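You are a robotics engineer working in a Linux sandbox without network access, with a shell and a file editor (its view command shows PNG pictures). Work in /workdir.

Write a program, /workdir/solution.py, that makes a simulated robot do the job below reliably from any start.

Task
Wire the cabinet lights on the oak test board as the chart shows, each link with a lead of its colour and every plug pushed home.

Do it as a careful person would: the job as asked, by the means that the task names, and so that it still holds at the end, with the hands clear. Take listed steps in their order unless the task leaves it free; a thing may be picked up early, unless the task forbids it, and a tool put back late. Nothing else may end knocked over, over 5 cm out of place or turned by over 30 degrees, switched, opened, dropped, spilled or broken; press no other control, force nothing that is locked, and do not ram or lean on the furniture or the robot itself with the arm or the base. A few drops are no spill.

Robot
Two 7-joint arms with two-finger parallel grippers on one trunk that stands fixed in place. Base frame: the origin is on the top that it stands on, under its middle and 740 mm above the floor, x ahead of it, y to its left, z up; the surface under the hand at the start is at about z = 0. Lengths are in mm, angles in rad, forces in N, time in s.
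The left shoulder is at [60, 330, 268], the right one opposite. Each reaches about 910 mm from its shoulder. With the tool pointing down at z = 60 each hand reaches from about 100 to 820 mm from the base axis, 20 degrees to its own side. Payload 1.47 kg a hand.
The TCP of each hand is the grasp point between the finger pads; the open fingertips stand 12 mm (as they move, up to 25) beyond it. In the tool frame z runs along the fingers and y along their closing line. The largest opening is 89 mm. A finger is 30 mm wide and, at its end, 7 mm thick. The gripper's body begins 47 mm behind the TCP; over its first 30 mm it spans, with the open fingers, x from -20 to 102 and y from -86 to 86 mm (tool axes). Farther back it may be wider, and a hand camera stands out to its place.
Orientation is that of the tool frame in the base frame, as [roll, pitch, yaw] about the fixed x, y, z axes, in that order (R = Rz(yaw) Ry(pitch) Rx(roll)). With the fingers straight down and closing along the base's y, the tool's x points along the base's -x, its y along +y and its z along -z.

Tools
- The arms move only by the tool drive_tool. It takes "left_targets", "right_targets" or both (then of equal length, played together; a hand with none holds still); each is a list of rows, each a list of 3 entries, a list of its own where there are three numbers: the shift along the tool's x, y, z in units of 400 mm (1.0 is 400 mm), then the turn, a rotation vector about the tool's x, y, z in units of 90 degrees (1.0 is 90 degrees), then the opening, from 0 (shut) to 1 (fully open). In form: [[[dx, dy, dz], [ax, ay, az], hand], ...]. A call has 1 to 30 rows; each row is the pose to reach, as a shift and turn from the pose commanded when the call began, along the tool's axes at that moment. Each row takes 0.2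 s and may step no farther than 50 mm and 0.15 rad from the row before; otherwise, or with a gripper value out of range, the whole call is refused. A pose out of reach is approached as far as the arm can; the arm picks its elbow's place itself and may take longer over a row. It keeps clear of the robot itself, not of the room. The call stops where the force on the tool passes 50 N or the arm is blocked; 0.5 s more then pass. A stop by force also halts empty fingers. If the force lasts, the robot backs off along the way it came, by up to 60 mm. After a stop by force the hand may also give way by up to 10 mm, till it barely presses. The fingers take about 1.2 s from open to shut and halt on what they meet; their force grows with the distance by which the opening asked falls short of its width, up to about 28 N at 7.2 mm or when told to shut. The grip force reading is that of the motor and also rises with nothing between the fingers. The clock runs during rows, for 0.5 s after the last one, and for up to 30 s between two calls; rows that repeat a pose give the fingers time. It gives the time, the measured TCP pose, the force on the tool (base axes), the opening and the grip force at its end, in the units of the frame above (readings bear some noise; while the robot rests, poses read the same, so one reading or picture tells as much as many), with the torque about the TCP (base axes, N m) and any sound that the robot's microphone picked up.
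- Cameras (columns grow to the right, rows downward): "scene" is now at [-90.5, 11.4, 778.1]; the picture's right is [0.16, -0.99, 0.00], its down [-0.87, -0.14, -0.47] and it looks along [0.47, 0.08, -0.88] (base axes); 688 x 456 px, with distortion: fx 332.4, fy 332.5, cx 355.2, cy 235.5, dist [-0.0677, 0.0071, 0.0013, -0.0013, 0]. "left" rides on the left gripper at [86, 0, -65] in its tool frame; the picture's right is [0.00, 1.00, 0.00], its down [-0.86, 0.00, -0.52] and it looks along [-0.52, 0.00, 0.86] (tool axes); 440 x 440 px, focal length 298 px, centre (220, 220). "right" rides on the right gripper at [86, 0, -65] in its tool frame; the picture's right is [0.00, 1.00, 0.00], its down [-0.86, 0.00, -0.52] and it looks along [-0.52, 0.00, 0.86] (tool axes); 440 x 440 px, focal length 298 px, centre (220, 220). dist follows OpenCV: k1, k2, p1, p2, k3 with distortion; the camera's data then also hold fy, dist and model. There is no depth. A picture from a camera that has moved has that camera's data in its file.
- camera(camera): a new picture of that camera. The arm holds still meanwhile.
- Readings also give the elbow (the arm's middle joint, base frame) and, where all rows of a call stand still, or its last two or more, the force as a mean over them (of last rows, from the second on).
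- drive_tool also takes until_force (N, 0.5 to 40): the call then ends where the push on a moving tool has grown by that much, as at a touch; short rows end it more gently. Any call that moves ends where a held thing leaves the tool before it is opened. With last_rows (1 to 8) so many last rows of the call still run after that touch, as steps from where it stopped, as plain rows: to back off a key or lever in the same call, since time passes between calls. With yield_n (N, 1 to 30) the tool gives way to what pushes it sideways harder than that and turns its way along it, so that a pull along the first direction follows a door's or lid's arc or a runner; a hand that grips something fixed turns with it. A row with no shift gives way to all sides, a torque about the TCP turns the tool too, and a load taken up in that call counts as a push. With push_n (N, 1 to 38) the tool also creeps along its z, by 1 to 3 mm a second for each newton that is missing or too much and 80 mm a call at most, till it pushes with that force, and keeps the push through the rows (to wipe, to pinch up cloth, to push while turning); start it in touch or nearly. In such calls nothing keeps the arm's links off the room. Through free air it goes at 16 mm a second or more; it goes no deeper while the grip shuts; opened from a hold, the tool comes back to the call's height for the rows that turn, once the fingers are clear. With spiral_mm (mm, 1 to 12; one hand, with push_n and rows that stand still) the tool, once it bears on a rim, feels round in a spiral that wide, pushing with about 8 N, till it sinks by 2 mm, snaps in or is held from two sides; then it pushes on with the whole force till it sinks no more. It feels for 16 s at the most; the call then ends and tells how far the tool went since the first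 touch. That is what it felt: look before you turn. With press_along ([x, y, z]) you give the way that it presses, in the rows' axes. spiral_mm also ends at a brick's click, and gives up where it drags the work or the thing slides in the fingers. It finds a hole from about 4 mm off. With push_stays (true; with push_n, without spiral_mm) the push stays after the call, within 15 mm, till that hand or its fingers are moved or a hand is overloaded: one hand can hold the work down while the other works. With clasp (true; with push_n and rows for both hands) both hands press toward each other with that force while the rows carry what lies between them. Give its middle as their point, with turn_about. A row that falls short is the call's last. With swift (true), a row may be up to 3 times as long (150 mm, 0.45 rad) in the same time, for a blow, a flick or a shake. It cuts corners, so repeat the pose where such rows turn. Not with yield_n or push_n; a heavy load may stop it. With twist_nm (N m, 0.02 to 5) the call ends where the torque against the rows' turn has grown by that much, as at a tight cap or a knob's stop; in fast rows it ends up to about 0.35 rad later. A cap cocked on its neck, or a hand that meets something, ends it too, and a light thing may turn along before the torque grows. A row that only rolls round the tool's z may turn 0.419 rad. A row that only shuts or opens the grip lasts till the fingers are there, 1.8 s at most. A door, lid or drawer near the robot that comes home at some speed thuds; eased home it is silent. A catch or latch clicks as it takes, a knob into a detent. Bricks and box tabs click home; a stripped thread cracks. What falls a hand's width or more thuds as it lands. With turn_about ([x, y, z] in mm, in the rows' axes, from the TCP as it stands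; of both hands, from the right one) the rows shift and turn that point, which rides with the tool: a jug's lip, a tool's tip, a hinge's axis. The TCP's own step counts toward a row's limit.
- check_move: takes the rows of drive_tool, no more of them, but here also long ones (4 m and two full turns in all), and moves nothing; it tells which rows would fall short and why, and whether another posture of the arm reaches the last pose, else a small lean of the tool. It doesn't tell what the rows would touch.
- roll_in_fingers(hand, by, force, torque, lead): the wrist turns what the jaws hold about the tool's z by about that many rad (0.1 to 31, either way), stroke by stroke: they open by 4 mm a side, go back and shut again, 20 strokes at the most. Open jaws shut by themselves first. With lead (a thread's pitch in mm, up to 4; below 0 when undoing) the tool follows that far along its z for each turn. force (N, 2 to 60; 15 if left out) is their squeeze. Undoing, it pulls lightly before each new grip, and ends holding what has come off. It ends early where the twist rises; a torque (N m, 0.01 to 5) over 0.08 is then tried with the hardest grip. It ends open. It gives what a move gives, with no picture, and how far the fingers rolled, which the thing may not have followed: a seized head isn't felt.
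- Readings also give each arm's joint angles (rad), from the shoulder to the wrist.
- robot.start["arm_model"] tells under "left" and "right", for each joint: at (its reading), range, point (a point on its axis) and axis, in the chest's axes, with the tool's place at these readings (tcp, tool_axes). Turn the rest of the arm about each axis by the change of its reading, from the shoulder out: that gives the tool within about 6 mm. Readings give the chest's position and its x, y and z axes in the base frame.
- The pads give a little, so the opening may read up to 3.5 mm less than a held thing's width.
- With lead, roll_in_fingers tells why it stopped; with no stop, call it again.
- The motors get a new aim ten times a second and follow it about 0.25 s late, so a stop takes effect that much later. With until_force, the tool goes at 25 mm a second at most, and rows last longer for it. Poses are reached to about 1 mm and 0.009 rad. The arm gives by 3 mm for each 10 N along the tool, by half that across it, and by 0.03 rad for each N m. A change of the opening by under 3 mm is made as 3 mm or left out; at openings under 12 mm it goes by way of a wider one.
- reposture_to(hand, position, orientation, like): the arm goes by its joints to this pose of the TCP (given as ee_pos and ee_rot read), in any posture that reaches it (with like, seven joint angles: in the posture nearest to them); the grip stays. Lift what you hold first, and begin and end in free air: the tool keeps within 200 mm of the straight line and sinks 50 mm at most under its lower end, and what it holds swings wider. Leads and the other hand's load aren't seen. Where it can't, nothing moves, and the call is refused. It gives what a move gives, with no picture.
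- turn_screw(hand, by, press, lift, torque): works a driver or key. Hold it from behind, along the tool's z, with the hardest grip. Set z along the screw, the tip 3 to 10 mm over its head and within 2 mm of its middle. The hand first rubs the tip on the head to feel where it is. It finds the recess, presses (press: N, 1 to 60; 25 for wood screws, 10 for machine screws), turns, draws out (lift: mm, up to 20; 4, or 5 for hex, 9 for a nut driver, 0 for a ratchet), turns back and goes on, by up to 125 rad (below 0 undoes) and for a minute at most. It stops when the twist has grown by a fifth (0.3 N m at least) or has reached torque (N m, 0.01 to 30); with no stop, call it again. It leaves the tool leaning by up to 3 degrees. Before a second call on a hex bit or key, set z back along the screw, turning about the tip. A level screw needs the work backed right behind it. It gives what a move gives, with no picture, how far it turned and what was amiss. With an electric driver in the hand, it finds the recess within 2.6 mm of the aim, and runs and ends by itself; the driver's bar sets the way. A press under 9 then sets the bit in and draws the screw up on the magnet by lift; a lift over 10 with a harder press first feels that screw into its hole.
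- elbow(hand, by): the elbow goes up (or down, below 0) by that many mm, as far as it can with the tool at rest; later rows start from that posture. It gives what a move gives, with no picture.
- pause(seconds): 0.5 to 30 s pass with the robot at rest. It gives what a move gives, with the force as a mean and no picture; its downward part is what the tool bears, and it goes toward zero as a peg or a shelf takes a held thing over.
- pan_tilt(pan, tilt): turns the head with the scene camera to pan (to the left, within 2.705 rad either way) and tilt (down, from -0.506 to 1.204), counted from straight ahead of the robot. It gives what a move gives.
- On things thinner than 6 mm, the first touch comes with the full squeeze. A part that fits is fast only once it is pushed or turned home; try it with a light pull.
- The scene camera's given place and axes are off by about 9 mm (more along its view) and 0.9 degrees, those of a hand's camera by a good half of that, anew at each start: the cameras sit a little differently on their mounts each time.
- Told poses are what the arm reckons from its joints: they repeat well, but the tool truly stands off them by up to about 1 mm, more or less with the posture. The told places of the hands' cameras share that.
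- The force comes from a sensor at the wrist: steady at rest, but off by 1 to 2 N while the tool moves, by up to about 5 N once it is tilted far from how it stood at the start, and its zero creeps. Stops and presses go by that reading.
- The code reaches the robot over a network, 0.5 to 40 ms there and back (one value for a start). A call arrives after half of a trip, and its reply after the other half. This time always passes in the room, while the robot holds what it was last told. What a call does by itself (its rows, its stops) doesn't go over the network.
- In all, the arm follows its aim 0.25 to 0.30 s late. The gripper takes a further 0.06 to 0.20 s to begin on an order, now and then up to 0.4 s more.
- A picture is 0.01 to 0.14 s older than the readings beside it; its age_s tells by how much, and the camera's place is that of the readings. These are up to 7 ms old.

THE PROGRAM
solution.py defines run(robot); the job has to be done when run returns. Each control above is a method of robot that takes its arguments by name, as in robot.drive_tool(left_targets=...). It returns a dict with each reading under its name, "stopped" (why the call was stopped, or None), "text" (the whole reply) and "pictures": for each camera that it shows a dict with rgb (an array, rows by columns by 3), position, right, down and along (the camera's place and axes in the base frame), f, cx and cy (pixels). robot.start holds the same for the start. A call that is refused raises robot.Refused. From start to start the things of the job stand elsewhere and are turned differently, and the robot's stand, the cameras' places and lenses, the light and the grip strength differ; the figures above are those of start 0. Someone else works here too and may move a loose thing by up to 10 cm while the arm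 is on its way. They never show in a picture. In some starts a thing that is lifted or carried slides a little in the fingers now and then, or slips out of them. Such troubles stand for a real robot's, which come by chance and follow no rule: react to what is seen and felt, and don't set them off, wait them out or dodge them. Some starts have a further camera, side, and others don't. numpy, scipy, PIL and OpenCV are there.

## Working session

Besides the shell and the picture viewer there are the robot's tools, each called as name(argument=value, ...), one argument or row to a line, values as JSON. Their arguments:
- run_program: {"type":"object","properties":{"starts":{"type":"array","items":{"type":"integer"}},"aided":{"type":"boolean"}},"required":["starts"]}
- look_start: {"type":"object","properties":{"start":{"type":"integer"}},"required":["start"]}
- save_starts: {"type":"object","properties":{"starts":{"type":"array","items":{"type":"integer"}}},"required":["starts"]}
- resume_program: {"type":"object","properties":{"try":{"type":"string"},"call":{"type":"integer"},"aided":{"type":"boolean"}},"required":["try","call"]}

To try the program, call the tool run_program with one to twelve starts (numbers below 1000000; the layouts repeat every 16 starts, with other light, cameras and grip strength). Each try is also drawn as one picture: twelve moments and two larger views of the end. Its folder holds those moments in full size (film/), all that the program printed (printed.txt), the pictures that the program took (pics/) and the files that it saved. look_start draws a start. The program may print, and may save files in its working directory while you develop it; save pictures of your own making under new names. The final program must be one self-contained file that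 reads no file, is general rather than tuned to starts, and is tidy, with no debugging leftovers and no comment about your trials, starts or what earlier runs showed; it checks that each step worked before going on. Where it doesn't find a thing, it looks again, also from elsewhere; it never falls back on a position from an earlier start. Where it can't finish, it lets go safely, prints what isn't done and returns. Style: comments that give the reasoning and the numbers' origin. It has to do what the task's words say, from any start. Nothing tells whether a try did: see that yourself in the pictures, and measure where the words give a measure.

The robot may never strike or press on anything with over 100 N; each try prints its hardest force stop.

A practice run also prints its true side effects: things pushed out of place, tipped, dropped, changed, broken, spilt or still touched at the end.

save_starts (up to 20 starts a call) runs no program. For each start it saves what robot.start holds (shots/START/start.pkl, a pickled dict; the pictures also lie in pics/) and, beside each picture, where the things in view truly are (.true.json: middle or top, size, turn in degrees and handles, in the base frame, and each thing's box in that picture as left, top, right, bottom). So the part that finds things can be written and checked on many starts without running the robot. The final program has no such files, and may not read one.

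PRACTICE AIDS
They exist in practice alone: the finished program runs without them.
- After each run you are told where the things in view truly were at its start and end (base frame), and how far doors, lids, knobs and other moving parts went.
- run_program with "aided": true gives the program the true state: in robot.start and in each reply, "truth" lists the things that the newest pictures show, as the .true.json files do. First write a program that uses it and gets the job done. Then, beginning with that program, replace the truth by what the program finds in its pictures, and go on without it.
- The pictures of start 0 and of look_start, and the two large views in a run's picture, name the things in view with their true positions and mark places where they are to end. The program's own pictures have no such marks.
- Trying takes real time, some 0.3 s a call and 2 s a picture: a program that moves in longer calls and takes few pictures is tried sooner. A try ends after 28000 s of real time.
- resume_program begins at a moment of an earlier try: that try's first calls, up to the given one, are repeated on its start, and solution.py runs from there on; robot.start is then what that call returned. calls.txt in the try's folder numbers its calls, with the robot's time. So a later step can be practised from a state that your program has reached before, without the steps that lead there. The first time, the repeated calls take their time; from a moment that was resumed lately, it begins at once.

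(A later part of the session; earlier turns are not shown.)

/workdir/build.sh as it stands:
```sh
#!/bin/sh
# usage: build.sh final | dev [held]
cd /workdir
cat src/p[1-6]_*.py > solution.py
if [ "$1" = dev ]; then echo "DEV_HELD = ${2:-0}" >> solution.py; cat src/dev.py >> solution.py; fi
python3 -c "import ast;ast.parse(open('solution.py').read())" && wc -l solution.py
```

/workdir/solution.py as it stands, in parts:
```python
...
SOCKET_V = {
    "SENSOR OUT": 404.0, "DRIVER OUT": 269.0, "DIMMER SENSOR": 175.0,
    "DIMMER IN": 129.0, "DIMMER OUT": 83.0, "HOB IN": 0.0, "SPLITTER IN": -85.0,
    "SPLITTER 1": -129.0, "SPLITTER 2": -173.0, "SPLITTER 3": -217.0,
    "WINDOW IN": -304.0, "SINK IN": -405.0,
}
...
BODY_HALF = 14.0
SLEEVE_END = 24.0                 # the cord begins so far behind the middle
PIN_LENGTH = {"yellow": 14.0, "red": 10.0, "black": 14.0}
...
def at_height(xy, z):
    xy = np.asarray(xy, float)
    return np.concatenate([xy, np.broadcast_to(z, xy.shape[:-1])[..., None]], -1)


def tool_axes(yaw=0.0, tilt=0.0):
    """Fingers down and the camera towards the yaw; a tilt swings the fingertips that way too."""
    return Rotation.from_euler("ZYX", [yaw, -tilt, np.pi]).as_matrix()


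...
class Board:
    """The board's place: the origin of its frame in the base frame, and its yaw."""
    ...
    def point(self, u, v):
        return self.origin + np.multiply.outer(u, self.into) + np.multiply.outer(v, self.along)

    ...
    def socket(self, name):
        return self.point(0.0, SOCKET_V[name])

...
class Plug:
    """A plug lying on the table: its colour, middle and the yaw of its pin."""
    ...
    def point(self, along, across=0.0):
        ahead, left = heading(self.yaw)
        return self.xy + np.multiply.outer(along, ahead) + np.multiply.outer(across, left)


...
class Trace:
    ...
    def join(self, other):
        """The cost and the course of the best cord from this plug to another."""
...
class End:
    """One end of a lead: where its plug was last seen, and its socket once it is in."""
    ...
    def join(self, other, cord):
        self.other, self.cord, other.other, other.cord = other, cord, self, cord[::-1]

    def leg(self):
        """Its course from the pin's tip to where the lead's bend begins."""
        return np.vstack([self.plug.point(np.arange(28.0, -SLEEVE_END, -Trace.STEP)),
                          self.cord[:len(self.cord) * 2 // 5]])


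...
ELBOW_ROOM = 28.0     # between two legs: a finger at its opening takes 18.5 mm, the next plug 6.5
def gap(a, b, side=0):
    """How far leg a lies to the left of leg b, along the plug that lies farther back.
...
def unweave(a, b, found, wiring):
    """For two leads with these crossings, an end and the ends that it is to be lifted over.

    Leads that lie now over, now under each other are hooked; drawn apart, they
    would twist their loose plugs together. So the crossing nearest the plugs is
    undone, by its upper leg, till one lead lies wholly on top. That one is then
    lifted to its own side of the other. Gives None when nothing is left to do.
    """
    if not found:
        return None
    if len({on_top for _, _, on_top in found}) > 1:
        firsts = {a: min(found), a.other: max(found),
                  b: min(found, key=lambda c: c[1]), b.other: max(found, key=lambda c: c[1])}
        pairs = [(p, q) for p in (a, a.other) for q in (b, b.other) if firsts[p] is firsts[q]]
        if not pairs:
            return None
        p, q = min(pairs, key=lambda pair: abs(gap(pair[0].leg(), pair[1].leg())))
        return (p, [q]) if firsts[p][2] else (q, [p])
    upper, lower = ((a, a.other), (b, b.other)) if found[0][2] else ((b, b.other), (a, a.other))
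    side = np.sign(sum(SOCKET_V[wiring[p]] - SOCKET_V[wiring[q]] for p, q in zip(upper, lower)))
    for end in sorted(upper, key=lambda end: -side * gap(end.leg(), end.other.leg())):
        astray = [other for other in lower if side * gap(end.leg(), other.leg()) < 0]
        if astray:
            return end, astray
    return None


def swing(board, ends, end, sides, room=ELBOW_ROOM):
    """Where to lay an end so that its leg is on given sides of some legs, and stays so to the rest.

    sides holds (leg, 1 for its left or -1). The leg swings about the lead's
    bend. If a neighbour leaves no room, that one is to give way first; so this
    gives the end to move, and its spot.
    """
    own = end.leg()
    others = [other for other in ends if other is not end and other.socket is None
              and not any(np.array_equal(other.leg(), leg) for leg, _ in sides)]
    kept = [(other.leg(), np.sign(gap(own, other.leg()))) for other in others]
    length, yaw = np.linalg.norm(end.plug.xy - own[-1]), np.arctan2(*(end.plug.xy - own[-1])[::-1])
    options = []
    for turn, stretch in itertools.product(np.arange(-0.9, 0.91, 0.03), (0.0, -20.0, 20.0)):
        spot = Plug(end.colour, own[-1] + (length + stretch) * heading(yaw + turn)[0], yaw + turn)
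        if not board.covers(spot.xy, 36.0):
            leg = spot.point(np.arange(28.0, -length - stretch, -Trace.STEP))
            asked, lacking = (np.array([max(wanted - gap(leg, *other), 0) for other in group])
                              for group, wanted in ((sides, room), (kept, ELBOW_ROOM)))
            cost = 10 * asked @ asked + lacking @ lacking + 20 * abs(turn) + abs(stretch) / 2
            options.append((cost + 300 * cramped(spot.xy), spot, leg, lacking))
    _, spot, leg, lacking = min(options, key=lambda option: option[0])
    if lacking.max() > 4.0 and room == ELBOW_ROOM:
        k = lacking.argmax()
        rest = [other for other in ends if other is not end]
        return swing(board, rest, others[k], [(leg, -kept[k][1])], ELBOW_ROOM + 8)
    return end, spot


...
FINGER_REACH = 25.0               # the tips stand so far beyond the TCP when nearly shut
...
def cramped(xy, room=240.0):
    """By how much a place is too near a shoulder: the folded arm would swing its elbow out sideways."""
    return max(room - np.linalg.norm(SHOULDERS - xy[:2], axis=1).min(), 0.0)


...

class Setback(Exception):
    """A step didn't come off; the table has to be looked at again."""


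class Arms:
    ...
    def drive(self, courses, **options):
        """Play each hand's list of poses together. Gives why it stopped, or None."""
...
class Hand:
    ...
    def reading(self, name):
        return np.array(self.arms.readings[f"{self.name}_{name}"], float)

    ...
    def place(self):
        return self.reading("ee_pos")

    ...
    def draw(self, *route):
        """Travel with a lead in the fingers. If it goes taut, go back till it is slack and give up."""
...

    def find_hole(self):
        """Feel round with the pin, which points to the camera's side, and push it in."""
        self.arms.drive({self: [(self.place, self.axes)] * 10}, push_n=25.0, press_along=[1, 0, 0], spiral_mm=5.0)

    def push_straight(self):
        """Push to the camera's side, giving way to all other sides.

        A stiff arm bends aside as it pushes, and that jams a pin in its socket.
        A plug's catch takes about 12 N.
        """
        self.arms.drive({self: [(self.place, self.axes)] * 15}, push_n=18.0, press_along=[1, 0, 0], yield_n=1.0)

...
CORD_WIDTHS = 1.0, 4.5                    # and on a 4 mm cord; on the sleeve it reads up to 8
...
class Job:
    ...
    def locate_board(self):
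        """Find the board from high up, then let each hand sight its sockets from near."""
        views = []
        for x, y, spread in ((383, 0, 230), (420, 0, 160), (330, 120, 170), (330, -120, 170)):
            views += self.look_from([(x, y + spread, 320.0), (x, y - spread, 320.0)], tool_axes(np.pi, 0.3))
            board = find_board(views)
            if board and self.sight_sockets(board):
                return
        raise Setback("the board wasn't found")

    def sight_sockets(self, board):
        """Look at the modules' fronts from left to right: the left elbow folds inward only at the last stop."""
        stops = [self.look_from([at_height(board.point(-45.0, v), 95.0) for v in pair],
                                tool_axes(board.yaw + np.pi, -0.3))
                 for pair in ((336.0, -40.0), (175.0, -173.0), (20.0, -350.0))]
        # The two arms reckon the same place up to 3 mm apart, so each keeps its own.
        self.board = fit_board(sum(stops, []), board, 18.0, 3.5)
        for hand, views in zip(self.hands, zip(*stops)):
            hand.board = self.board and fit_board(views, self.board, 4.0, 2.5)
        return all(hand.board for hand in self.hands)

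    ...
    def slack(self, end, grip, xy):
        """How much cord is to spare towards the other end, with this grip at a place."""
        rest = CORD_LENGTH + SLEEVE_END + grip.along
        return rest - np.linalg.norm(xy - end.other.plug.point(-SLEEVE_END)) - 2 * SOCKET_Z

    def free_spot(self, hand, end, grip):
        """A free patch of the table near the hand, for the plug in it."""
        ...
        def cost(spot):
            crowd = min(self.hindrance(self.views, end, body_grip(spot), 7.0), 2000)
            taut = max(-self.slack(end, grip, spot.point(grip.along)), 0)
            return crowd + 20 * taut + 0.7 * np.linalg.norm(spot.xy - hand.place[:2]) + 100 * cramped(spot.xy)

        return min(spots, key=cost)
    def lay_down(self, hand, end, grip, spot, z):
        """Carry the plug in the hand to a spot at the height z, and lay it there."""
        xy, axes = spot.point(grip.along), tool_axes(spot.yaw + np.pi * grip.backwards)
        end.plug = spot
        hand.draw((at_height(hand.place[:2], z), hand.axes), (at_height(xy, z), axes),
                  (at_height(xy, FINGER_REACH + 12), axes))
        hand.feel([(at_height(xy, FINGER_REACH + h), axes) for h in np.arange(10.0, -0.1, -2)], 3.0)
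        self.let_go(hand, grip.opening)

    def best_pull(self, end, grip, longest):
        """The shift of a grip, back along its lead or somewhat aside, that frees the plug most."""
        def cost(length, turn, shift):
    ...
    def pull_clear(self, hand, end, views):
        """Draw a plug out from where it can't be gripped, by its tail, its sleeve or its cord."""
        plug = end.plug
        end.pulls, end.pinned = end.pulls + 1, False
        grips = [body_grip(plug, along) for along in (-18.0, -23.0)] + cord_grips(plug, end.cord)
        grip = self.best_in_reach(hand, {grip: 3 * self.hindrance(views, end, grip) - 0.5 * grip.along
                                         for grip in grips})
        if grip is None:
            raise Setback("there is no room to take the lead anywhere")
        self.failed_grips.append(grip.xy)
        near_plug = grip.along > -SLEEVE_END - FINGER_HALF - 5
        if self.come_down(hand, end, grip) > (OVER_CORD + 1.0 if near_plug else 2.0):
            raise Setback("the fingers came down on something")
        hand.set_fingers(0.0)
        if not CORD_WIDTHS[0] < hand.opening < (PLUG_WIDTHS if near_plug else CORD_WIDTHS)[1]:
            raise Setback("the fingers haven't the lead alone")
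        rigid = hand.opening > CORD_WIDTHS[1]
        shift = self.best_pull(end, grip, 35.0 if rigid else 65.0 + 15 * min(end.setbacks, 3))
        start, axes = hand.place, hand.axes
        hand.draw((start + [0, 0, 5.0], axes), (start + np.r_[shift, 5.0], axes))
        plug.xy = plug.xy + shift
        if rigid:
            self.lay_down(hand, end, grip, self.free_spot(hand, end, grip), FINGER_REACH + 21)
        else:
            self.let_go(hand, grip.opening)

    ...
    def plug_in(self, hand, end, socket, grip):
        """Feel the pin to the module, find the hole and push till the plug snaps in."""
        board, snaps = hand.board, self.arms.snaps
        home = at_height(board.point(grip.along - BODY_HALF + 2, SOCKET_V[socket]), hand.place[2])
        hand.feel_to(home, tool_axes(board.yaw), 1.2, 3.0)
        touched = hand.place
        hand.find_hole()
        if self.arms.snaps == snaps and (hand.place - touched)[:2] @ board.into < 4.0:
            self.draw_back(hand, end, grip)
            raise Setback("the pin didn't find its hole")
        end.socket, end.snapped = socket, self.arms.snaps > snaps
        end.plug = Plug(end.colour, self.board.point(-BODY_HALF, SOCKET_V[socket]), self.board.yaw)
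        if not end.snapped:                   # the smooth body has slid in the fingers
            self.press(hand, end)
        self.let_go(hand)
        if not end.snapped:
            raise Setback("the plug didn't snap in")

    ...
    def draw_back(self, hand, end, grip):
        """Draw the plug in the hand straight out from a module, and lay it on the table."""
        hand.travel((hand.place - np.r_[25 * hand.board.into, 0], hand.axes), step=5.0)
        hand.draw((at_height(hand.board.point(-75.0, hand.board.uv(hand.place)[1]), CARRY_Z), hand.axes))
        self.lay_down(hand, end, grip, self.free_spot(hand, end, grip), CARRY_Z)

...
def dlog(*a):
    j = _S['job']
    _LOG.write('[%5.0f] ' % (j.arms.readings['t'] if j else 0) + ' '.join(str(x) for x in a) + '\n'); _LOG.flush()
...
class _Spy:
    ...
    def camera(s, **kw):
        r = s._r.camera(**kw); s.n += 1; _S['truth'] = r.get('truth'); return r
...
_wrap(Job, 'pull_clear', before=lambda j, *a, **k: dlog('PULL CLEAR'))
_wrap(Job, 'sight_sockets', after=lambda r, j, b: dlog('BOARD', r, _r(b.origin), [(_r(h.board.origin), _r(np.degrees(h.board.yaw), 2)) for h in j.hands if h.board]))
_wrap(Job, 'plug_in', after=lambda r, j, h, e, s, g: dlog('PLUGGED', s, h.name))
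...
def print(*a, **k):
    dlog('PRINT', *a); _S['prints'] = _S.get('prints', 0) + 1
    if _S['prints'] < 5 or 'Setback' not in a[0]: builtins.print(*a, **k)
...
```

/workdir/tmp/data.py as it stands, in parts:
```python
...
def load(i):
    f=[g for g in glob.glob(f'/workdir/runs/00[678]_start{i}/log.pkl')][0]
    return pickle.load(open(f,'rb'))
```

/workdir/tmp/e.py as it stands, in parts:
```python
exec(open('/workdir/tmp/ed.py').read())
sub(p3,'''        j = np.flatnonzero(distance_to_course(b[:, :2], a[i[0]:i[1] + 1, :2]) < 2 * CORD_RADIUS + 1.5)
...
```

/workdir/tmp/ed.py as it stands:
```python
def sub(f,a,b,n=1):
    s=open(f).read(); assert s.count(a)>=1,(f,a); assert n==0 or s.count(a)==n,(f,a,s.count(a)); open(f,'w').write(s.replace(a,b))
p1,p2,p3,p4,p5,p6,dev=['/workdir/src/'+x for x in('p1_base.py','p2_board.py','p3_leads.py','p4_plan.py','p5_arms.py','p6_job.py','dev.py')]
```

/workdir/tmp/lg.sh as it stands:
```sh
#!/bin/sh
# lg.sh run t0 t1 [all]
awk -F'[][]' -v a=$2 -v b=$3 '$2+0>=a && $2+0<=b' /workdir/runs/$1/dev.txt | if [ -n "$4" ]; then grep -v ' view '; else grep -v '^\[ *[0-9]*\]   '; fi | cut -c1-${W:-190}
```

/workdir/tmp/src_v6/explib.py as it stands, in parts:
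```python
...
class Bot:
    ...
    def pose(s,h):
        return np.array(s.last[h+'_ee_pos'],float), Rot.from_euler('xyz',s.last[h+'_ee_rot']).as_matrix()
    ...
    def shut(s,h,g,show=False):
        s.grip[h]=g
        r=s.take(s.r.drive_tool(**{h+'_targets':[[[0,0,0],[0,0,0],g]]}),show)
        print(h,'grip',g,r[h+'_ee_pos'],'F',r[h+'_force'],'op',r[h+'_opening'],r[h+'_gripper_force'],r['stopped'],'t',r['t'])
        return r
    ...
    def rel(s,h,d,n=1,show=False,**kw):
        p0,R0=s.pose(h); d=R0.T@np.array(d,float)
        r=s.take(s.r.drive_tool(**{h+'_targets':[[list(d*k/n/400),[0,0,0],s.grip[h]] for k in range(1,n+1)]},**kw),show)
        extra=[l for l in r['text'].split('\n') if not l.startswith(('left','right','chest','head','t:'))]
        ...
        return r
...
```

```bash
cd /workdir && cat src/explib.py > solution.py && cat >> solution.py <<'EOF'
def run(robot):
    b=Bot(robot); h='left'; b.grip[h]=0
    def tr(tag):
        r=robot.camera(camera=h); p,R=b.pose(h)
        for t in r.get('truth') or []:
            if 'plug' in t['name'] and np.linalg.norm(t['centre']-p)<40: print(tag,{k:v for k,v in t.items() if k not in('box','size')},'TCP',p,b.last[h+'_ee_rot'])
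    tr('carried')
    for k in range(12):
        b.rel(h,[1.5,0,0],n=2)
        if k in (5,7,9,11): tr(k)
        if b.last[h+'_force'][0]<-14: break
    tr('end')
EOF
```

```text
(no output)
```

resume_program(
  try="028_start193",
  call=170,
  aided=true,
)

```text
start 193: the program ran to its end; ended at 230 s after 18 calls; force stops 0; side effects: cl lead1 red a is still touched; picture: runs/029_start193/film.png
truly, at the start (base frame, mm): yellow lead middle [284.0, 321.0, 3.0]; yellow plug middle [400.0, 279.0, 7.0], turned -124.0 degrees; yellow plug middle [367.0, 229.0, 7.0], turned -124.0 degrees; red lead middle [233.0, 53.0, 3.0]; red plug middle [338.0, 113.0, 7.0], turned -74.0 degrees; red plug middle [355.0, 55.0, 7.0], turned -74.0 degrees; red lead middle [298.0, -58.0, 3.0]; red plug middle [404.0, 2.0, 7.0], turned -75.0 degrees; red plug middle [420.0, -56.0, 7.0], turned -75.0 degrees; black lead middle [272.0, -145.0, 4.0]; black plug middle [391.0, -110.0, 7.0], turned -88.0 degrees; black plug middle [391.0, -168.0, 7.0], turned -89.0 degrees; black lead middle [268.0, -207.0, 4.0]; black plug middle [391.0, -215.0, 6.0], turned -104.0 degrees; black plug middle [375.0, -268.0, 7.0], turned -110.0 degrees; black lead middle [259.0, -388.0, 3.0]
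truly, at the end (base frame, mm): yellow lead middle [284.0, 321.0, 3.0]; yellow plug middle [400.0, 279.0, 7.0], turned -124.0 degrees; yellow plug middle [367.0, 229.0, 7.0], turned -124.0 degrees; red lead middle [359.0, 130.0, 19.0]; red plug middle [469.0, 205.0, 36.0], turned -90.0 degrees; red plug middle [476.0, 65.0, 36.0], turned -90.0 degrees; red lead middle [337.0, 6.0, 13.0]; red plug middle [476.0, 19.0, 36.0], turned -91.0 degrees; red plug middle [421.0, -57.0, 6.0], turned -87.0 degrees; black lead middle [259.0, -134.0, 5.0]; black plug middle [365.0, -74.0, 6.0], turned -74.0 degrees; black plug middle [373.0, -102.0, 6.0], turned -63.0 degrees; black lead middle [260.0, -191.0, 3.0]; black plug middle [379.0, -137.0, 7.0], turned -82.0 degrees; black plug middle [375.0, -268.0, 7.0], turned -110.0 degrees; black lead middle [259.0, -388.0, 3.0]
carried {'name': 'red plug', 'centre': [456.0, 205.0, 35.0], 'yaw': -89.0, 'tilt': 90, 'foot_top_z': [27.0, 44.0]} TCP [448.9 205.1  54.7] [3.14, 0.002, 0.003]
left rel [449.9, 205.4, 54.4] [3.14, 0.002, 0.003] F [-0.3, -0.4, -0.4] [0.04, -0.05, 0.01] op 12.0 t 219.3 [] ['pictures']
left rel [451.6, 205.4, 54.5] [3.14, 0.002, 0.003] F [-0.3, -0.4, -0.5] [0.04, -0.04, 0.01] op 12.0 t 220.3 [] ['pictures']
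left rel [452.7, 205.4, 54.3] [3.14, 0.002, 0.003] F [-0.4, -0.5, -0.5] [0.06, -0.05, 0.02] op 12.0 t 221.2 [] ['pictures']
left rel [454.7, 205.4, 54.5] [3.14, 0.002, 0.003] F [-0.4, -0.6, -0.4] [0.06, -0.06, 0.01] op 12.0 t 222.2 [] ['pictures']
left rel [455.8, 205.5, 54.9] [3.14, 0.002, 0.003] F [-0.4, -0.4, -0.3] [0.05, -0.06, 0.01] op 12.0 t 223.1 [] ['pictures']
left rel [457.5, 205.4, 54.8] [3.14, 0.002, 0.003] F [-0.4, -0.4, -0.3] [0.05, -0.05, 0.01] op 12.0 t 224.1 [] ['pictures']
5 {'name': 'red plug', 'centre': [465.0, 205.0, 35.0], 'yaw': -90.0, 'tilt': 90, 'foot_top_z': [27.0, 44.0]} TCP [457.5 205.4  54.8] [3.14, 0.002, 0.003]
left rel [459.0, 204.8, 55.1] [3.14, 0.0, 0.002] F [-1.8, -1.2, 1.0] [0.06, -0.06, -0.01] op 12.0 t 225.0 [] ['pictures']
left rel [459.2, 204.7, 55.2] [3.142, 0.004, 0.002] F [-6.1, -0.7, 4.2] [0.07, -0.08, 0.0] op 12.0 t 226.0 [] ['pictures']
7 {'name': 'red plug', 'centre': [466.0, 205.0, 36.0], 'yaw': -90.0, 'tilt': 90, 'foot_top_z': [27.0, 44.0]} TCP [459.2 204.7  55.2] [3.142, 0.004, 0.002]
left rel [460.9, 204.9, 55.6] [3.142, 0.004, 0.002] F [-4.7, -0.9, 2.4] [0.07, -0.07, 0.0] op 12.0 t 226.9 [] ['pictures']
left rel [461.1, 204.6, 55.4] [3.142, 0.004, 0.002] F [-8.2, -0.6, 5.5] [0.08, -0.11, 0.0] op 12.0 t 227.9 [] ['pictures']
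9 {'name': 'red plug', 'centre': [468.0, 205.0, 36.0], 'yaw': -90.0, 'tilt': 90, 'foot_top_z': [27.0, 45.0]} TCP [461.1 204.6  55.4] [3.142, 0.004, 0.002]
left rel [461.6, 204.6, 55.6] [-3.141, 0.005, 0.002] F [-10.0, -0.4, 6.9] [0.07, -0.1, 0.01] op 12.0 t 228.8 [] ['pictures']
left rel [462.0, 204.7, 55.7] [-3.14, 0.009, 0.002] F [-12.8, -0.5, 8.4] [0.07, -0.1, 0.01] op 12.0 t 229.8 [] ['pictures']
11 {'name': 'red plug', 'centre': [469.0, 205.0, 36.0], 'yaw': -90.0, 'tilt': 89, 'foot_top_z': [27.0, 45.0]} TCP [462.  204.7  55.7] [-3.14, 0.009, 0.002]
end {'name': 'red plug', 'centre': [469.0, 205.0, 36.0], 'yaw': -90.0, 'tilt': 89, 'foot_top_z': [27.0, 45.0]} TCP [462.  204.7  55.7] [-3.14, 0.009, 0.002]
```

```bash
cd /workdir && cat src/explib.py > solution.py && cat >> solution.py <<'EOF'
def run(robot):
    b=Bot(robot); h='left'; b.grip[h]=0
    def tr(tag):
        r=robot.camera(camera=h); p,R=b.pose(h)
        for t in r.get('truth') or []:
            if 'plug' in t['name'] and np.linalg.norm(t['centre']-p)<40: print(tag,{k:v for k,v in t.items() if k not in('box','size')},'TCP',p,b.last[h+'_ee_rot'])
    f0=np.array(b.last[h+'_force'])
    b.rel(h,[20,0,0],n=17,until_force=3.0)
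    for k in range(14):
        f=np.array(b.last[h+'_force'])-f0
        r=b.rel(h,[1.5,0.15*f[1],0.15*f[2]],n=1)
        if b.last[h+'_force'][0]<-22 or 'snap' in r['text']: break
    tr('end')
EOF
```

```text
(no output)
```

resume_program(
  try="028_start193",
  call=170,
  aided=true,
)

```text
start 193: the program ran to its end; ended at 229 s after 12 calls; force stops 0; side effects: cl lead1 red a is still touched; picture: runs/030_start193/film.png
truly, at the start (base frame, mm): yellow lead middle [284.0, 321.0, 3.0]; yellow plug middle [400.0, 279.0, 7.0], turned -124.0 degrees; yellow plug middle [367.0, 229.0, 7.0], turned -124.0 degrees; red lead middle [233.0, 53.0, 3.0]; red plug middle [338.0, 113.0, 7.0], turned -74.0 degrees; red plug middle [355.0, 55.0, 7.0], turned -74.0 degrees; red lead middle [298.0, -58.0, 3.0]; red plug middle [404.0, 2.0, 7.0], turned -75.0 degrees; red plug middle [420.0, -56.0, 7.0], turned -75.0 degrees; black lead middle [272.0, -145.0, 4.0]; black plug middle [391.0, -110.0, 7.0], turned -88.0 degrees; black plug middle [391.0, -168.0, 7.0], turned -89.0 degrees; black lead middle [268.0, -207.0, 4.0]; black plug middle [391.0, -215.0, 6.0], turned -104.0 degrees; black plug middle [375.0, -268.0, 7.0], turned -110.0 degrees; black lead middle [259.0, -388.0, 3.0]
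truly, at the end (base frame, mm): yellow lead middle [284.0, 321.0, 3.0]; yellow plug middle [400.0, 279.0, 7.0], turned -124.0 degrees; yellow plug middle [367.0, 229.0, 7.0], turned -124.0 degrees; red lead middle [362.0, 133.0, 19.0]; red plug middle [475.0, 205.0, 36.0], turned -90.0 degrees; red plug middle [476.0, 65.0, 36.0], turned -90.0 degrees; red lead middle [337.0, 6.0, 13.0]; red plug middle [476.0, 19.0, 36.0], turned -91.0 degrees; red plug middle [421.0, -57.0, 6.0], turned -87.0 degrees; black lead middle [259.0, -134.0, 5.0]; black plug middle [365.0, -74.0, 6.0], turned -74.0 degrees; black plug middle [373.0, -102.0, 6.0], turned -63.0 degrees; black lead middle [260.0, -191.0, 3.0]; black plug middle [379.0, -137.0, 7.0], turned -82.0 degrees; black plug middle [375.0, -268.0, 7.0], turned -110.0 degrees; black lead middle [259.0, -388.0, 3.0]
left rel [458.9, 204.6, 55.5] [3.14, 0.002, 0.003] F [-1.2, -0.7, 0.5] [0.06, -0.07, 0.0] op 12.0 t 221.2 ["stopped in row 11 (left hand): the force on the tool changed by as much as was asked; the commanded pose now lies on the row's line, as far along as t"] ['truth', 'pictures']
left rel [459.1, 204.8, 55.5] [3.14, 0.004, 0.002] F [-2.6, -2.3, 0.8] [0.04, -0.06, -0.04] op 12.0 t 221.9 [] ['pictures']
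left rel [460.5, 204.9, 55.6] [3.14, 0.004, 0.003] F [-3.6, -1.0, 1.6] [0.06, -0.06, 0.0] op 12.0 t 222.6 [] ['pictures']
left rel [461.5, 204.5, 55.5] [-3.141, 0.005, 0.002] F [-5.4, -1.0, 2.9] [0.06, -0.04, 0.0] op 12.0 t 223.4 [] ['pictures']
left rel [462.0, 204.5, 55.6] [-3.142, 0.009, 0.002] F [-5.7, -1.1, 1.8] [0.05, -0.01, -0.01] op 12.0 t 224.1 [] ['pictures']
left rel [462.3, 204.9, 55.8] [-3.14, 0.011, -0.002] F [-9.5, -1.1, 3.6] [0.06, 0.02, -0.01] op 12.0 t 224.9 [] ['pictures']
left rel [463.4, 204.7, 55.8] [-3.138, 0.01, 0.002] F [-9.9, 0.4, 3.5] [0.07, -0.02, 0.03] op 12.0 t 225.6 [] ['pictures']
left rel [463.7, 204.7, 55.9] [-3.138, 0.014, 0.0] F [-11.0, 0.3, 2.5] [0.09, 0.05, 0.03] op 12.0 t 226.3 [] ['pictures']
left rel [464.3, 204.7, 55.8] [-3.138, 0.015, 0.0] F [-13.0, 0.4, 3.2] [0.09, 0.07, 0.05] op 12.0 t 227.1 [] ['pictures']
left rel [465.0, 204.5, 55.8] [-3.136, 0.017, 0.0] F [-15.0, 0.5, 4.3] [0.09, 0.08, 0.05] op 12.0 t 227.8 [] ['pictures']
left rel [468.3, 204.8, 56.0] [-3.138, 0.017, 0.0] F [-8.7, -0.5, -1.2] [0.07, 0.09, 0.02] op 12.0 t 228.6 ['heard: snap'] ['truth', 'pictures']
end {'name': 'red plug', 'centre': [475.0, 205.0, 36.0], 'yaw': -90.0, 'tilt': 89, 'foot_top_z': [28.0, 45.0]} TCP [468.3 204.8  56. ] [-3.138, 0.017, 0.0]
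```

```bash
cd /workdir && cat src/explib.py > solution.py && cat >> solution.py <<'EOF'
def run(robot):
    b=Bot(robot)
    h=min(('left','right'),key=lambda h:b.last[h+'_ee_pos'][2]); b.grip[h]=0
    f0=np.array(b.last[h+'_force'])
    b.rel(h,[20,0,0],n=17,until_force=3.0)
    for k in range(14):
        f=np.array(b.last[h+'_force'])-f0
        r=b.rel(h,[1.5,0.3*f[1],0.3*f[2]],n=1)
        if b.last[h+'_force'][0]<-22 or 'snap' in r['text']: break
    f=np.array(b.last[h+'_force'])-f0
    b.rel(h,0.4*f,n=1)
    b.shut(h,0.26)
EOF
grep -B2 spiral_mm runs/028_start205/dev.txt | grep -B2 "211\.\|21[45]\.[0-9], 5" | cut -c1-200;  grep -B2 spiral_mm runs/026_start110/dev.txt | cut -c1-150 | head -12; grep -B2 spiral_mm runs/026_start123/dev.txt | cut -c1-150 | head -12
```

```text
[   86]   #67 10 {'push_n': 25.0, 'press_along': [1, 0, 0], 'spiral_mm': 5.0} l [472.1, 84.6, 54.8] F[1.1, -0.2, -1.2] op13.0 el [280] stopped in row 10 (left hand): it sank and bears again, or is hel
--
[  107]   #80 11 {'until_force': 7.0} l [446.9, 214.7, 54.6] F[0.1, -0.1, -0.5] op13.0 el [313]  
[  114]   #81 18 {'until_force': 3.0} l [458.7, 214.9, 55.0] F[-1.2, 1.0, 2.0] op13.0 el [313] stopped in row 13 (left hand): touch 
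[  117]   #82 10 {'push_n': 25.0, 'press_along': [1, 0, 0], 'spiral_mm': 5.0} l [466.3, 215.1, 57.2] F[-1.2, -0.1, -0.6] op11.9 el [311] stopped in row 10 (left hand): it sank and bears again, or is h
--
[  282]   #159 10 {'push_n': 25.0, 'press_along': [1, 0, 0], 'spiral_mm': 5.0} l [470.4, 261.0, 55.2] F[-1.2, -0.2, -0.2] op11.9 el [316] stopped in row 10 (left hand): it sank and bears again, or is 
--
[  302]   #172 11 {'until_force': 7.0} l [447.4, 215.1, 55.1] F[0.0, 0.0, -0.5] op13.0 el [311]  
[  308]   #173 17 {'until_force': 3.0} l [457.6, 214.9, 55.2] F[-0.4, 0.6, 0.6] op13.0 el [310] stopped in row 12 (left hand): touch 
[  310]   #174 10 {'push_n': 25.0, 'press_along': [1, 0, 0], 'spiral_mm': 5.0} l [473.5, 214.8, 54.9] F[0.5, 0.1, -1.2] op13.0 el [308] stopped in row 10 (left hand): it sank and bears again, or is he
[  115]   #113 10 {'until_force': 7.0} r [441.4, -468.8, 54.8] F[0.1, -0.1, -0.1] op12.9 el [-345]  
[  122]   #114 21 {'until_force': 3.0} r [455.9, -469.2, 54.6] F[-0.5, -0.9, -0.5] op12.9 el [-345] stopped in row 15 (right hand): touch 
[  125]   #115 10 {'push_n': 25.0, 'press_along': [1, 0, 0], 'spiral_mm': 5.0} r [470.1, -470.2, 55.6] F[-1.7, -0.1, 0.3] op12.9 el [-343] stopped in 
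--
[  146]   #128 13 {'until_force': 7.0} l [444.3, 340.2, 55.4] F[-0.1, 0.1, -0.3] op12.9 el [331]  
[  156]   #129 21 {'until_force': 3.0} l [456.1, 340.2, 54.8] F[-0.9, 0.0, -0.2] op12.9 el [332] stopped in row 13 (left hand): touch 
[  159]   #130 10 {'push_n': 25.0, 'press_along': [1, 0, 0], 'spiral_mm': 5.0} l [467.7, 340.3, 54.9] F[-2.0, 0.2, -0.6] op12.9 el [331] stopped in ro
--
[  181]   #143 15 {'until_force': 7.0} l [444.6, 110.8, 54.2] F[-0.1, 0.2, -0.4] op12.0 el [286]  
[  190]   #144 21 {'until_force': 3.0} l [453.2, 111.5, 54.5] F[-0.2, 0.4, -0.9] op12.0 el [285] stopped in row 10 (left hand): touch 
[  192]   #145 10 {'push_n': 25.0, 'press_along': [1, 0, 0], 'spiral_mm': 5.0} l [466.8, 111.6, 54.7] F[-1.6, 0.4, 0.0] op12.0 el [283] stopped in row
--
[  120]   #124 8 {'until_force': 7.0} l [397.0, 19.7, 53.9] F[0.0, -0.1, 0.1] op12.7 el [268]  
[  125]   #125 17 {'until_force': 3.0} l [407.5, 19.5, 53.9] F[-0.3, 0.4, 0.3] op12.7 el [266] stopped in row 11 (left hand): touch 
[  128]   #126 10 {'push_n': 25.0, 'press_along': [1, 0, 0], 'spiral_mm': 5.0} l [418.2, 19.5, 54.7] F[-0.9, 0.5, 0.2] op12.7 el [264] stopped in row 
--
[  148]   #139 11 {'until_force': 7.0} l [392.1, 340.6, 53.5] F[-0.2, -0.1, 0.1] op12.7 el [336]  
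[  155]   #140 21 {'until_force': 3.0} l [403.8, 340.0, 54.0] F[-0.2, -0.2, 0.4] op12.7 el [334] stopped in row 13 (left hand): touch 
[  158]   #141 10 {'push_n': 25.0, 'press_along': [1, 0, 0], 'spiral_mm': 5.0} l [417.5, 340.1, 54.9] F[-0.8, 0.2, -0.5] op12.7 el [330] stopped in ro
--
[  178]   #154 9 {'until_force': 7.0} r [393.0, -469.1, 54.7] F[0.3, -0.2, 0.1] op12.7 el [-350]  
[  183]   #155 21 {'until_force': 3.0} r [405.6, -469.8, 55.0] F[0.1, -0.8, 0.1] op12.7 el [-350] stopped in row 13 (right hand): touch 
[  186]   #156 10 {'push_n': 25.0, 'press_along': [1, 0, 0], 'spiral_mm': 5.0} r [418.9, -470.1, 55.6] F[-0.7, -0.7, 0.1] op12.7 el [-351] stopped in 
--
```

resume_program(
  try="028_start193",
  call=248,
)

```text
start 193: the program ran to its end; ended at 403 s after 14 calls; force stops 0; side effects: none; picture: runs/031_start193/film.png
truly, at the start (base frame, mm): yellow lead middle [284.0, 321.0, 3.0]; yellow plug middle [400.0, 279.0, 7.0], turned -124.0 degrees; yellow plug middle [367.0, 229.0, 7.0], turned -124.0 degrees; red lead middle [233.0, 53.0, 3.0]; red plug middle [338.0, 113.0, 7.0], turned -74.0 degrees; red plug middle [355.0, 55.0, 7.0], turned -74.0 degrees; red lead middle [298.0, -58.0, 3.0]; red plug middle [404.0, 2.0, 7.0], turned -75.0 degrees; red plug middle [420.0, -56.0, 7.0], turned -75.0 degrees; black lead middle [272.0, -145.0, 4.0]; black plug middle [391.0, -110.0, 7.0], turned -88.0 degrees; black plug middle [391.0, -168.0, 7.0], turned -89.0 degrees; black lead middle [268.0, -207.0, 4.0]; black plug middle [391.0, -215.0, 6.0], turned -104.0 degrees; black plug middle [375.0, -268.0, 7.0], turned -110.0 degrees; black lead middle [259.0, -388.0, 3.0]
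truly, at the end (base frame, mm): yellow lead middle [373.0, 227.0, 19.0]; yellow plug middle [478.0, 340.0, 36.0], turned -90.0 degrees; yellow plug middle [478.0, 111.0, 36.0], turned -90.0 degrees; red lead middle [363.0, 132.0, 18.0]; red plug middle [476.0, 205.0, 36.0], turned -90.0 degrees; red plug middle [476.0, 65.0, 36.0], turned -90.0 degrees; red lead middle [337.0, 6.0, 13.0]; red plug middle [476.0, 19.0, 36.0], turned -91.0 degrees; red plug middle [421.0, -57.0, 6.0], turned -87.0 degrees; black lead middle [259.0, -134.0, 5.0]; black plug middle [365.0, -74.0, 6.0], turned -74.0 degrees; black plug middle [373.0, -102.0, 6.0], turned -63.0 degrees; black lead middle [260.0, -191.0, 3.0]; black plug middle [379.0, -137.0, 7.0], turned -82.0 degrees; black plug middle [375.0, -268.0, 7.0], turned -110.0 degrees; black lead middle [325.0, -451.0, 11.0]
left rel [457.0, 204.1, 55.4] [-3.122, 0.002, 0.002] F [-0.3, -0.2, -1.3] [0.01, -0.02, 0.01] op 12.4 t 392.4 ["stopped in row 10 (left hand): the force on the tool changed by as much as was asked; the commanded pose now lies on the row's line, as far along as t"] ['pictures']
left rel [457.5, 204.2, 55.4] [-3.122, 0.004, 0.002] F [-1.8, -0.2, -0.3] [0.02, -0.01, 0.0] op 12.4 t 393.1 [] []
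left rel [458.7, 204.2, 55.1] [-3.122, 0.005, 0.002] F [-3.7, -0.3, 0.6] [-0.01, -0.02, 0.01] op 12.4 t 393.8 [] []
left rel [459.5, 204.3, 55.5] [-3.121, 0.008, 0.003] F [-5.3, 1.1, 0.3] [0.01, 0.01, 0.04] op 12.4 t 394.6 [] []
left rel [459.8, 204.4, 55.5] [-3.121, 0.009, 0.0] F [-5.7, -0.1, 0.3] [-0.01, 0.04, 0.01] op 12.4 t 395.3 [] []
left rel [461.0, 204.3, 55.6] [-3.12, 0.011, 0.0] F [-8.1, -0.4, 1.8] [-0.01, 0.04, -0.01] op 12.4 t 396.1 [] []
left rel [461.4, 204.1, 55.8] [-3.119, 0.014, 0.002] F [-9.4, 0.8, 0.9] [0.03, 0.07, 0.04] op 12.4 t 396.8 [] []
left rel [461.9, 204.4, 55.7] [-3.12, 0.016, 0.0] F [-11.2, -0.5, 1.4] [0.0, 0.07, 0.0] op 12.4 t 397.5 [] []
left rel [462.3, 204.3, 55.8] [-3.119, 0.019, 0.002] F [-12.4, 0.3, 0.5] [0.04, 0.14, 0.05] op 12.4 t 398.3 [] []
left rel [462.6, 204.3, 56.0] [-3.119, 0.025, 0.0] F [-13.5, 0.2, -0.5] [0.03, 0.19, 0.04] op 12.4 t 399.0 [] []
left rel [463.1, 204.3, 56.0] [-3.117, 0.026, 0.0] F [-15.6, 0.2, 0.2] [0.04, 0.22, 0.03] op 12.4 t 399.8 [] []
left rel [466.8, 204.5, 55.9] [-3.119, 0.021, -0.002] F [-10.1, -1.4, -2.9] [-0.02, 0.18, -0.02] op 12.4 t 400.5 ['heard: snap'] ['pictures']
left rel [466.7, 204.5, 55.7] [-3.121, 0.014, 0.0] F [-3.9, -1.1, -4.6] [0.0, 0.12, 0.0] op 12.4 t 401.2 [] []
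left grip 0.26 [466.8, 204.5, 55.7] F [-0.3, -0.2, -1.0] op 23.2 0.0 None t 402.6
```

```bash
cd /workdir && python3 - <<'EOF'
exec(open('tmp/ed.py').read())
# ease in
sub(p5, '''    def find_hole(self):''', '''    def ease_in(self, unloaded):
        """Push a pin to the camera's side in short steps. Gives whether it slid on, as in its hole.

        The arm sags as it pushes, and that jams the pin. So each step gives way
        to the force across, by the arm's own 0.3 mm for each N.
        """
        start, ahead, snaps = self.place, self.axes[:, 0], self.arms.snaps
        for _ in range(25):
            force = self.reading("force") - unloaded
            push, slid = -force @ ahead, (self.place - start) @ ahead > 2.0 or self.arms.snaps > snaps
            if self.arms.snaps > snaps or push > (PUSH_HOME if slid else 7.0):
                break
            self.arms.drive({self: [(self.place + 1.5 * ahead + 0.3 * (force + push * ahead), self.axes)]})
        self.arms.drive({self: [(self.place + 0.4 * force, self.axes)]})
        return slid

    def find_hole(self):''')
sub(p5, '''push_n=25.0, press_along''', '''push_n=PUSH_HOME, press_along''')
sub(p5, '''        """Push to the camera's side, giving way to all other sides.

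        A stiff arm bends aside as it pushes, and that jams a pin in its socket.
        A plug's catch takes about 12 N.
        """
        self.arms.drive({self: [(self.place, self.axes)] * 15}, push_n=18.0,''', '''        """Push to the camera's side, giving way to all other sides."""
        self.arms.drive({self: [(self.place, self.axes)] * 15}, push_n=PUSH_HOME - 3,''')
sub(p5, '''class Setback(Exception):''', '''PUSH_HOME = 25.0      # a jack's catch takes about 12 N, a barrel's up to 17


class Setback(Exception):''')
sub(p6, '''        board, snaps = hand.board, self.arms.snaps
        home''', '''        board, snaps, unloaded = hand.board, self.arms.snaps, hand.reading("force")
        home''')
sub(p6, '''        hand.find_hole()
        if self.arms.snaps == snaps and (hand.place - touched)[:2] @ board.into < 4.0:
            self.draw_back(hand, end, grip)
            raise Setback("the pin didn't find its hole")
''', '''        if self.arms.snaps == snaps and not hand.ease_in(unloaded):
            hand.find_hole()
            if self.arms.snaps == snaps and (hand.place - touched)[:2] @ board.into < 4.0:
                self.draw_back(hand, end, grip)
                raise Setback("the pin didn't find its hole")
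''')
# sockets
sub(p6, '''        for x, y, spread in ((383, 0, 230), (420, 0, 160), (330, 120, 170), (330, -120, 170)):''',
        '''        for x, y, spread, u in ((383, 0, 230, -33), (420, 0, 160, -22), (330, 120, 170, -45), (330, -120, 170, -27)):''')
sub(p6, "self.sight_sockets(board):", "self.sight_sockets(board, u):")
sub(p6, "def sight_sockets(self, board):", "def sight_sockets(self, board, u):")
sub(p6, "board.point(-45.0, v), 95.0)", "board.point(u, v), 95.0)")
sub(dev, "after=lambda r, j, b: dlog('BOARD'", "after=lambda r, j, b, u: dlog('BOARD'")
# planner
sub(p4, '''    if lacking.max() > 4.0 and room == ELBOW_ROOM:''', '''    if lacking.max() > 4.0 + room - ELBOW_ROOM:''')
sub(p4, '''    lifted to its own side of the other. Gives None when nothing is left to do.
    """
    if not found:
        return None
''', '''    lifted to its own side of the other. Gives None when nothing is left to do,
    as when one link lies within the other and the plugs are in that order.
    """
    order = {(p, q): np.sign(SOCKET_V[wiring[p]] - SOCKET_V[wiring[q]]) for p in (a, a.other) for q in (b, b.other)}
    nested = sum(order.values()) == 0 and all(side * gap(p.leg(), q.leg()) > 0 for (p, q), side in order.items())
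    if len(found) <= 2 * nested:
        return None
''')
sub(p4, '''        pairs = [(p, q) for p in (a, a.other) for q in (b, b.other) if firsts[p] is firsts[q]]''', '''        pairs = [(p, q) for p, q in order if firsts[p] is firsts[q]]''')
# lift out
sub(p6, '''            taut = max(-self.slack(end, grip, spot.point(grip.along)), 0)
            return crowd + 20 * taut + 0.7 * np.linalg.norm(spot.xy - hand.place[:2]) + 100 * cramped(spot.xy)
''', '''            xy = spot.point(grip.along)
            taut = max(-self.slack(end, grip, xy), 0)
            return crowd + 20 * taut + 0.7 * np.linalg.norm(xy - hand.place[:2]) + 100 * cramped(xy)
''')
sub(p6, '''        """Carry the plug in the hand to a spot at the height z, and lay it there."""
        xy, axes = spot.point(grip.along), tool_axes(spot.yaw + np.pi * grip.backwards)
        end.plug = spot
        hand.draw((at_height(hand.place[:2], z), hand.axes), (at_height(xy, z), axes),
                  (at_height(xy, FINGER_REACH + 12), axes))
''', '''        """Carry the plug in the hand to a spot at the height z, and lay it there.

        A plug that hangs by its cord is lowered with the hand backing away, so that it trails.
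        """
        xy, axes = spot.point(grip.along), tool_axes(spot.yaw + np.pi * grip.backwards)
        end.plug = spot
        hand.draw((at_height(hand.place[:2], z), hand.axes),
                  (at_height(spot.point(max(grip.along, -SLEEVE_END)), z), axes),
                  (at_height(xy, FINGER_REACH + 12), axes))
''')
sub(p6, '''        rigid = hand.opening > CORD_WIDTHS[1]
''', '''        rigid = hand.opening > CORD_WIDTHS[1]
        if not rigid and end.pulls % 2 == 0:
            # Drawn along the table, two plugs that are caught stay together. Hanging, it comes down on top.
            hanging = BODY_HALF + PIN_LENGTH[end.colour] - grip.along
            self.lay_down(hand, end, grip, self.free_spot(hand, end, grip), FINGER_REACH + hanging)
            return
''')
EOF
cat > tmp/mkres.py <<'EOF'
# mkres.py RUN state [pulls]: dev build that starts from a logged state
import sys,pickle,subprocess,numpy as np
subprocess.run(['/workdir/build.sh','dev'])
S=pickle.load(open('/workdir/runs/%s/dev.pkl'%sys.argv[1],'rb'))['states'][int(sys.argv[2])]
E=[dict(colour=e['colour'],xy=e['xy'].tolist(),yaw=float(e['yaw']),socket=e['socket'],other=e['other'],cord=np.round(e['cord'],1).tolist()) for e in S['ends']]
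open('/workdir/solution.py','a').write('''
_E=%r
_lb=Job.locate_board
def _lb2(j):
    b=Board(%r,%r); j.board=b
    for h in j.hands: h.board=Board(*%s[h.name=='right'])
    j.ends=[End(Plug(e['colour'],e['xy'],e['yaw'])) for e in _E]
    for k,(end,e) in enumerate(zip(j.ends,_E)):
        end.socket=e['socket']; end.snapped=bool(e['socket']); end.pulls=%s
        if e['other']>k: end.join(j.ends[e['other']],np.array(e['cord']))
    j.untangling_moves=[0]*99
Job.locate_board=_lb2
Job.press_all=lambda j: j.unpressed.clear()
MOST_STEPS=%s
'''%(E,S['board'][0].tolist(),float(S['board'][1]),
 [(o,np.radians(y).item()) for o,y in eval([l for l in open('/workdir/runs/%s/dev.txt'%sys.argv[1]) if 'BOARD True' in l][0].split('] ',2)[2])],sys.argv[3],sys.argv[4]))
EOF
python3 tmp/mkres.py 028_start202 20 1 10; tail -12 solution.py | cut -c1-200
```

```text
1898 solution.py
_lb=Job.locate_board
def _lb2(j):
    b=Board([487.8609307683458, -63.875563727313164],-0.00022198529318866723); j.board=b
    for h in j.hands: h.board=Board(*[([488.4, -63.5], 0.00017453292519943296), ([487.6, -64.6], 0.00034906585039886593)][h.name=='right'])
    j.ends=[End(Plug(e['colour'],e['xy'],e['yaw'])) for e in _E]
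    for k,(end,e) in enumerate(zip(j.ends,_E)):
        end.socket=e['socket']; end.snapped=bool(e['socket']); end.pulls=1
        if e['other']>k: end.join(j.ends[e['other']],np.array(e['cord']))
    j.untangling_moves=[0]*99
Job.locate_board=_lb2
Job.press_all=lambda j: j.unpressed.clear()
MOST_STEPS=10
```

resume_program(
  try="028_start202",
  call=491,
)

```text
start 202: the program ran to its end; ended at 971 s after 167 calls; force stops 0; side effects: none; picture: runs/032_start202/film.png
truly, at the start (base frame, mm): yellow lead middle [332.0, 289.0, 3.0]; yellow plug middle [445.0, 240.0, 7.0], turned -128.0 degrees; yellow plug middle [409.0, 192.0, 7.0], turned -128.0 degrees; red lead middle [315.0, 81.0, 3.0]; red plug middle [427.0, 128.0, 7.0], turned -82.0 degrees; red plug middle [436.0, 69.0, 7.0], turned -82.0 degrees; red lead middle [345.0, -81.0, 3.0]; red plug middle [439.0, -4.0, 7.0], turned -65.0 degrees; red plug middle [465.0, -58.0, 7.0], turned -65.0 degrees; black lead middle [309.0, -181.0, 3.0]; black plug middle [417.0, -121.0, 7.0], turned -75.0 degrees; black plug middle [432.0, -179.0, 7.0], turned -75.0 degrees; black lead middle [334.0, -311.0, 4.0]; black plug middle [428.0, -232.0, 6.0], turned -64.0 degrees; black plug middle [455.0, -285.0, 6.0], turned -61.0 degrees; black lead middle [311.0, -332.0, 6.0]
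truly, at the end (base frame, mm): yellow lead middle [373.0, 226.0, 19.0]; yellow plug middle [478.0, 340.0, 36.0], turned -90.0 degrees; yellow plug middle [478.0, 111.0, 36.0], turned -90.0 degrees; red lead middle [363.0, 133.0, 19.0]; red plug middle [476.0, 205.0, 37.0], turned -89.0 degrees; red plug middle [476.0, 65.0, 36.0], turned -90.0 degrees; red lead middle [365.0, -64.0, 20.0]; red plug middle [476.0, 19.0, 36.0], turned -90.0 degrees; red plug middle [476.0, -149.0, 36.0], turned -90.0 degrees; black lead middle [375.0, -127.0, 20.0]; black plug middle [478.0, -193.0, 36.0], turned -90.0 degrees; black plug middle [478.0, -65.0, 36.0], turned -90.0 degrees; black lead middle [360.0, -328.0, 18.0]; black plug middle [478.0, -281.0, 36.0], turned -90.0 degrees; black plug middle [478.0, -368.0, 36.0], turned -90.0 degrees; black lead middle [373.0, -354.0, 21.0]
Setback: SPLITTER 1: the plug didn't snap in.
The plug in SPLITTER 1 is not home.
All links are plugged as the chart shows.
plugged 12 surveys 8 t 971 real 1508
```

```bash
cd /workdir && W=200 tmp/lg.sh 032_start202 0 1200; python3 tmp/rv.py 032_start202 '[0,1,2,3,4,5,6,7]' '(20,-420)' nodraw
```

```text
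[  713] REPOSTURE left [1.4, -0.4, -0.9, 2.2, -0.1, 1.6, -2.6] None
[  717] REPOSTURE right [1.3, -0.4, -0.9, 2.2, -0.0, 1.6, -2.6] None
[  726] CAL left 0.98 [1.716, -0.395, -6.578, 0.01, -0.003, 0.001, -0.0]
[  726] CAL right 0.9 [1.95, -0.69, -0.043, -0.004, -0.008, -0.006, -0.261]
[  726] REPOSTURE left [0.3, -0.7, 0.2, 2.3, 0.0, 1.3, 0.5] None
[  731] REPOSTURE right [0.2, -0.9, -0.1, 2.5, -0.1, 1.4, 0.2] None
[  736] SURVEY 0 r2(443,-25,0|1.15) b6(435,-96,15|1.06) b7(418,-84,34|0.97)
[  736] MOVE b6 -> SPLITTER 1 call 17
[  741] CLOSE [433.1, -95.8] 16.4 1.00 hindrance 999
[  741] PULL CLEAR
[  746] DOWN right [303.3, -124.7] 8.9 along -136.0 open 16 height 0.4
[  773] LAID [417.8, -140.1]
[  775] SURVEY 1 r2(443,-24,0|1.16) b6(416,-138,-5|1.12) b7(417,-90,31|1.27)
[  775] MOVE b6 -> SPLITTER 1 call 31
[  780] CLOSE [413.7, -138.1] -4.4 1.25 hindrance 0.0
[  784] DOWN right [405.7, -137.5] -4.4 along -8.0 open 23 height 0.4
[  785] TOOK over 18.9 opening 12.8
[  816] PRESSED SPLITTER 1 right u -47.6 opening 7.2 
[  823] PRINT Setback: SPLITTER 1: the plug didn't snap in.
[  825] SURVEY 2 r2(443,-24,0|1.15) b7(420,-94,59|1.24)
[  825] PRINT The plug in SPLITTER 1 is not home.
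[  825] UNPLUG SPLITTER 1
[  847] LAID [417.8, -208.5]
[  849] SURVEY 3 r2(443,-24,0|1.15) b6(418,-206,-10|1.15) b7(406,-111,53|1.23)
[  849] MOVE b7 -> HOB IN call 80
[  854] CLOSE [402.5, -113.5] 52.6 1.06 hindrance 15.75
[  859] DOWN right [398.4, -120.5] 52.6 along -8.0 open 23 height 0.4
[  860] TOOK over 18.8 opening 12.8
[  885] PLUGGED HOB IN right
[  887] SURVEY 4 r2(443,-24,0|1.18) b6(411,-175,-63|1.28)
[  887] MOVE b6 -> SPLITTER 1 call 108
[  891] CLOSE [408.9, -174.5] -60.9 1.17 hindrance 0.0
[  897] DOWN right [405.0, -167.5] -60.9 along -8.0 open 23 height 0.3
[  898] TOOK over 18.9 opening 12.0
[  924] PLUGGED SPLITTER 1 right
[  926] SURVEY 5 r2(443,-24,0|1.17)
[  926] MOVE r2 -> SPLITTER IN call 137
[  932] CLOSE [440.0, -24.4] 0.9 1.23 hindrance 0.0
[  936] DOWN right [432.0, -24.5] 0.9 along -8.0 open 23 height 0.4
[  938] TOOK over 19.0 opening 12.8
[  964] PLUGGED SPLITTER IN right
[  966] SURVEY 6 
[  971] SURVEY 7 
[  971] PRINT All links are plugged as the chart shows.
```

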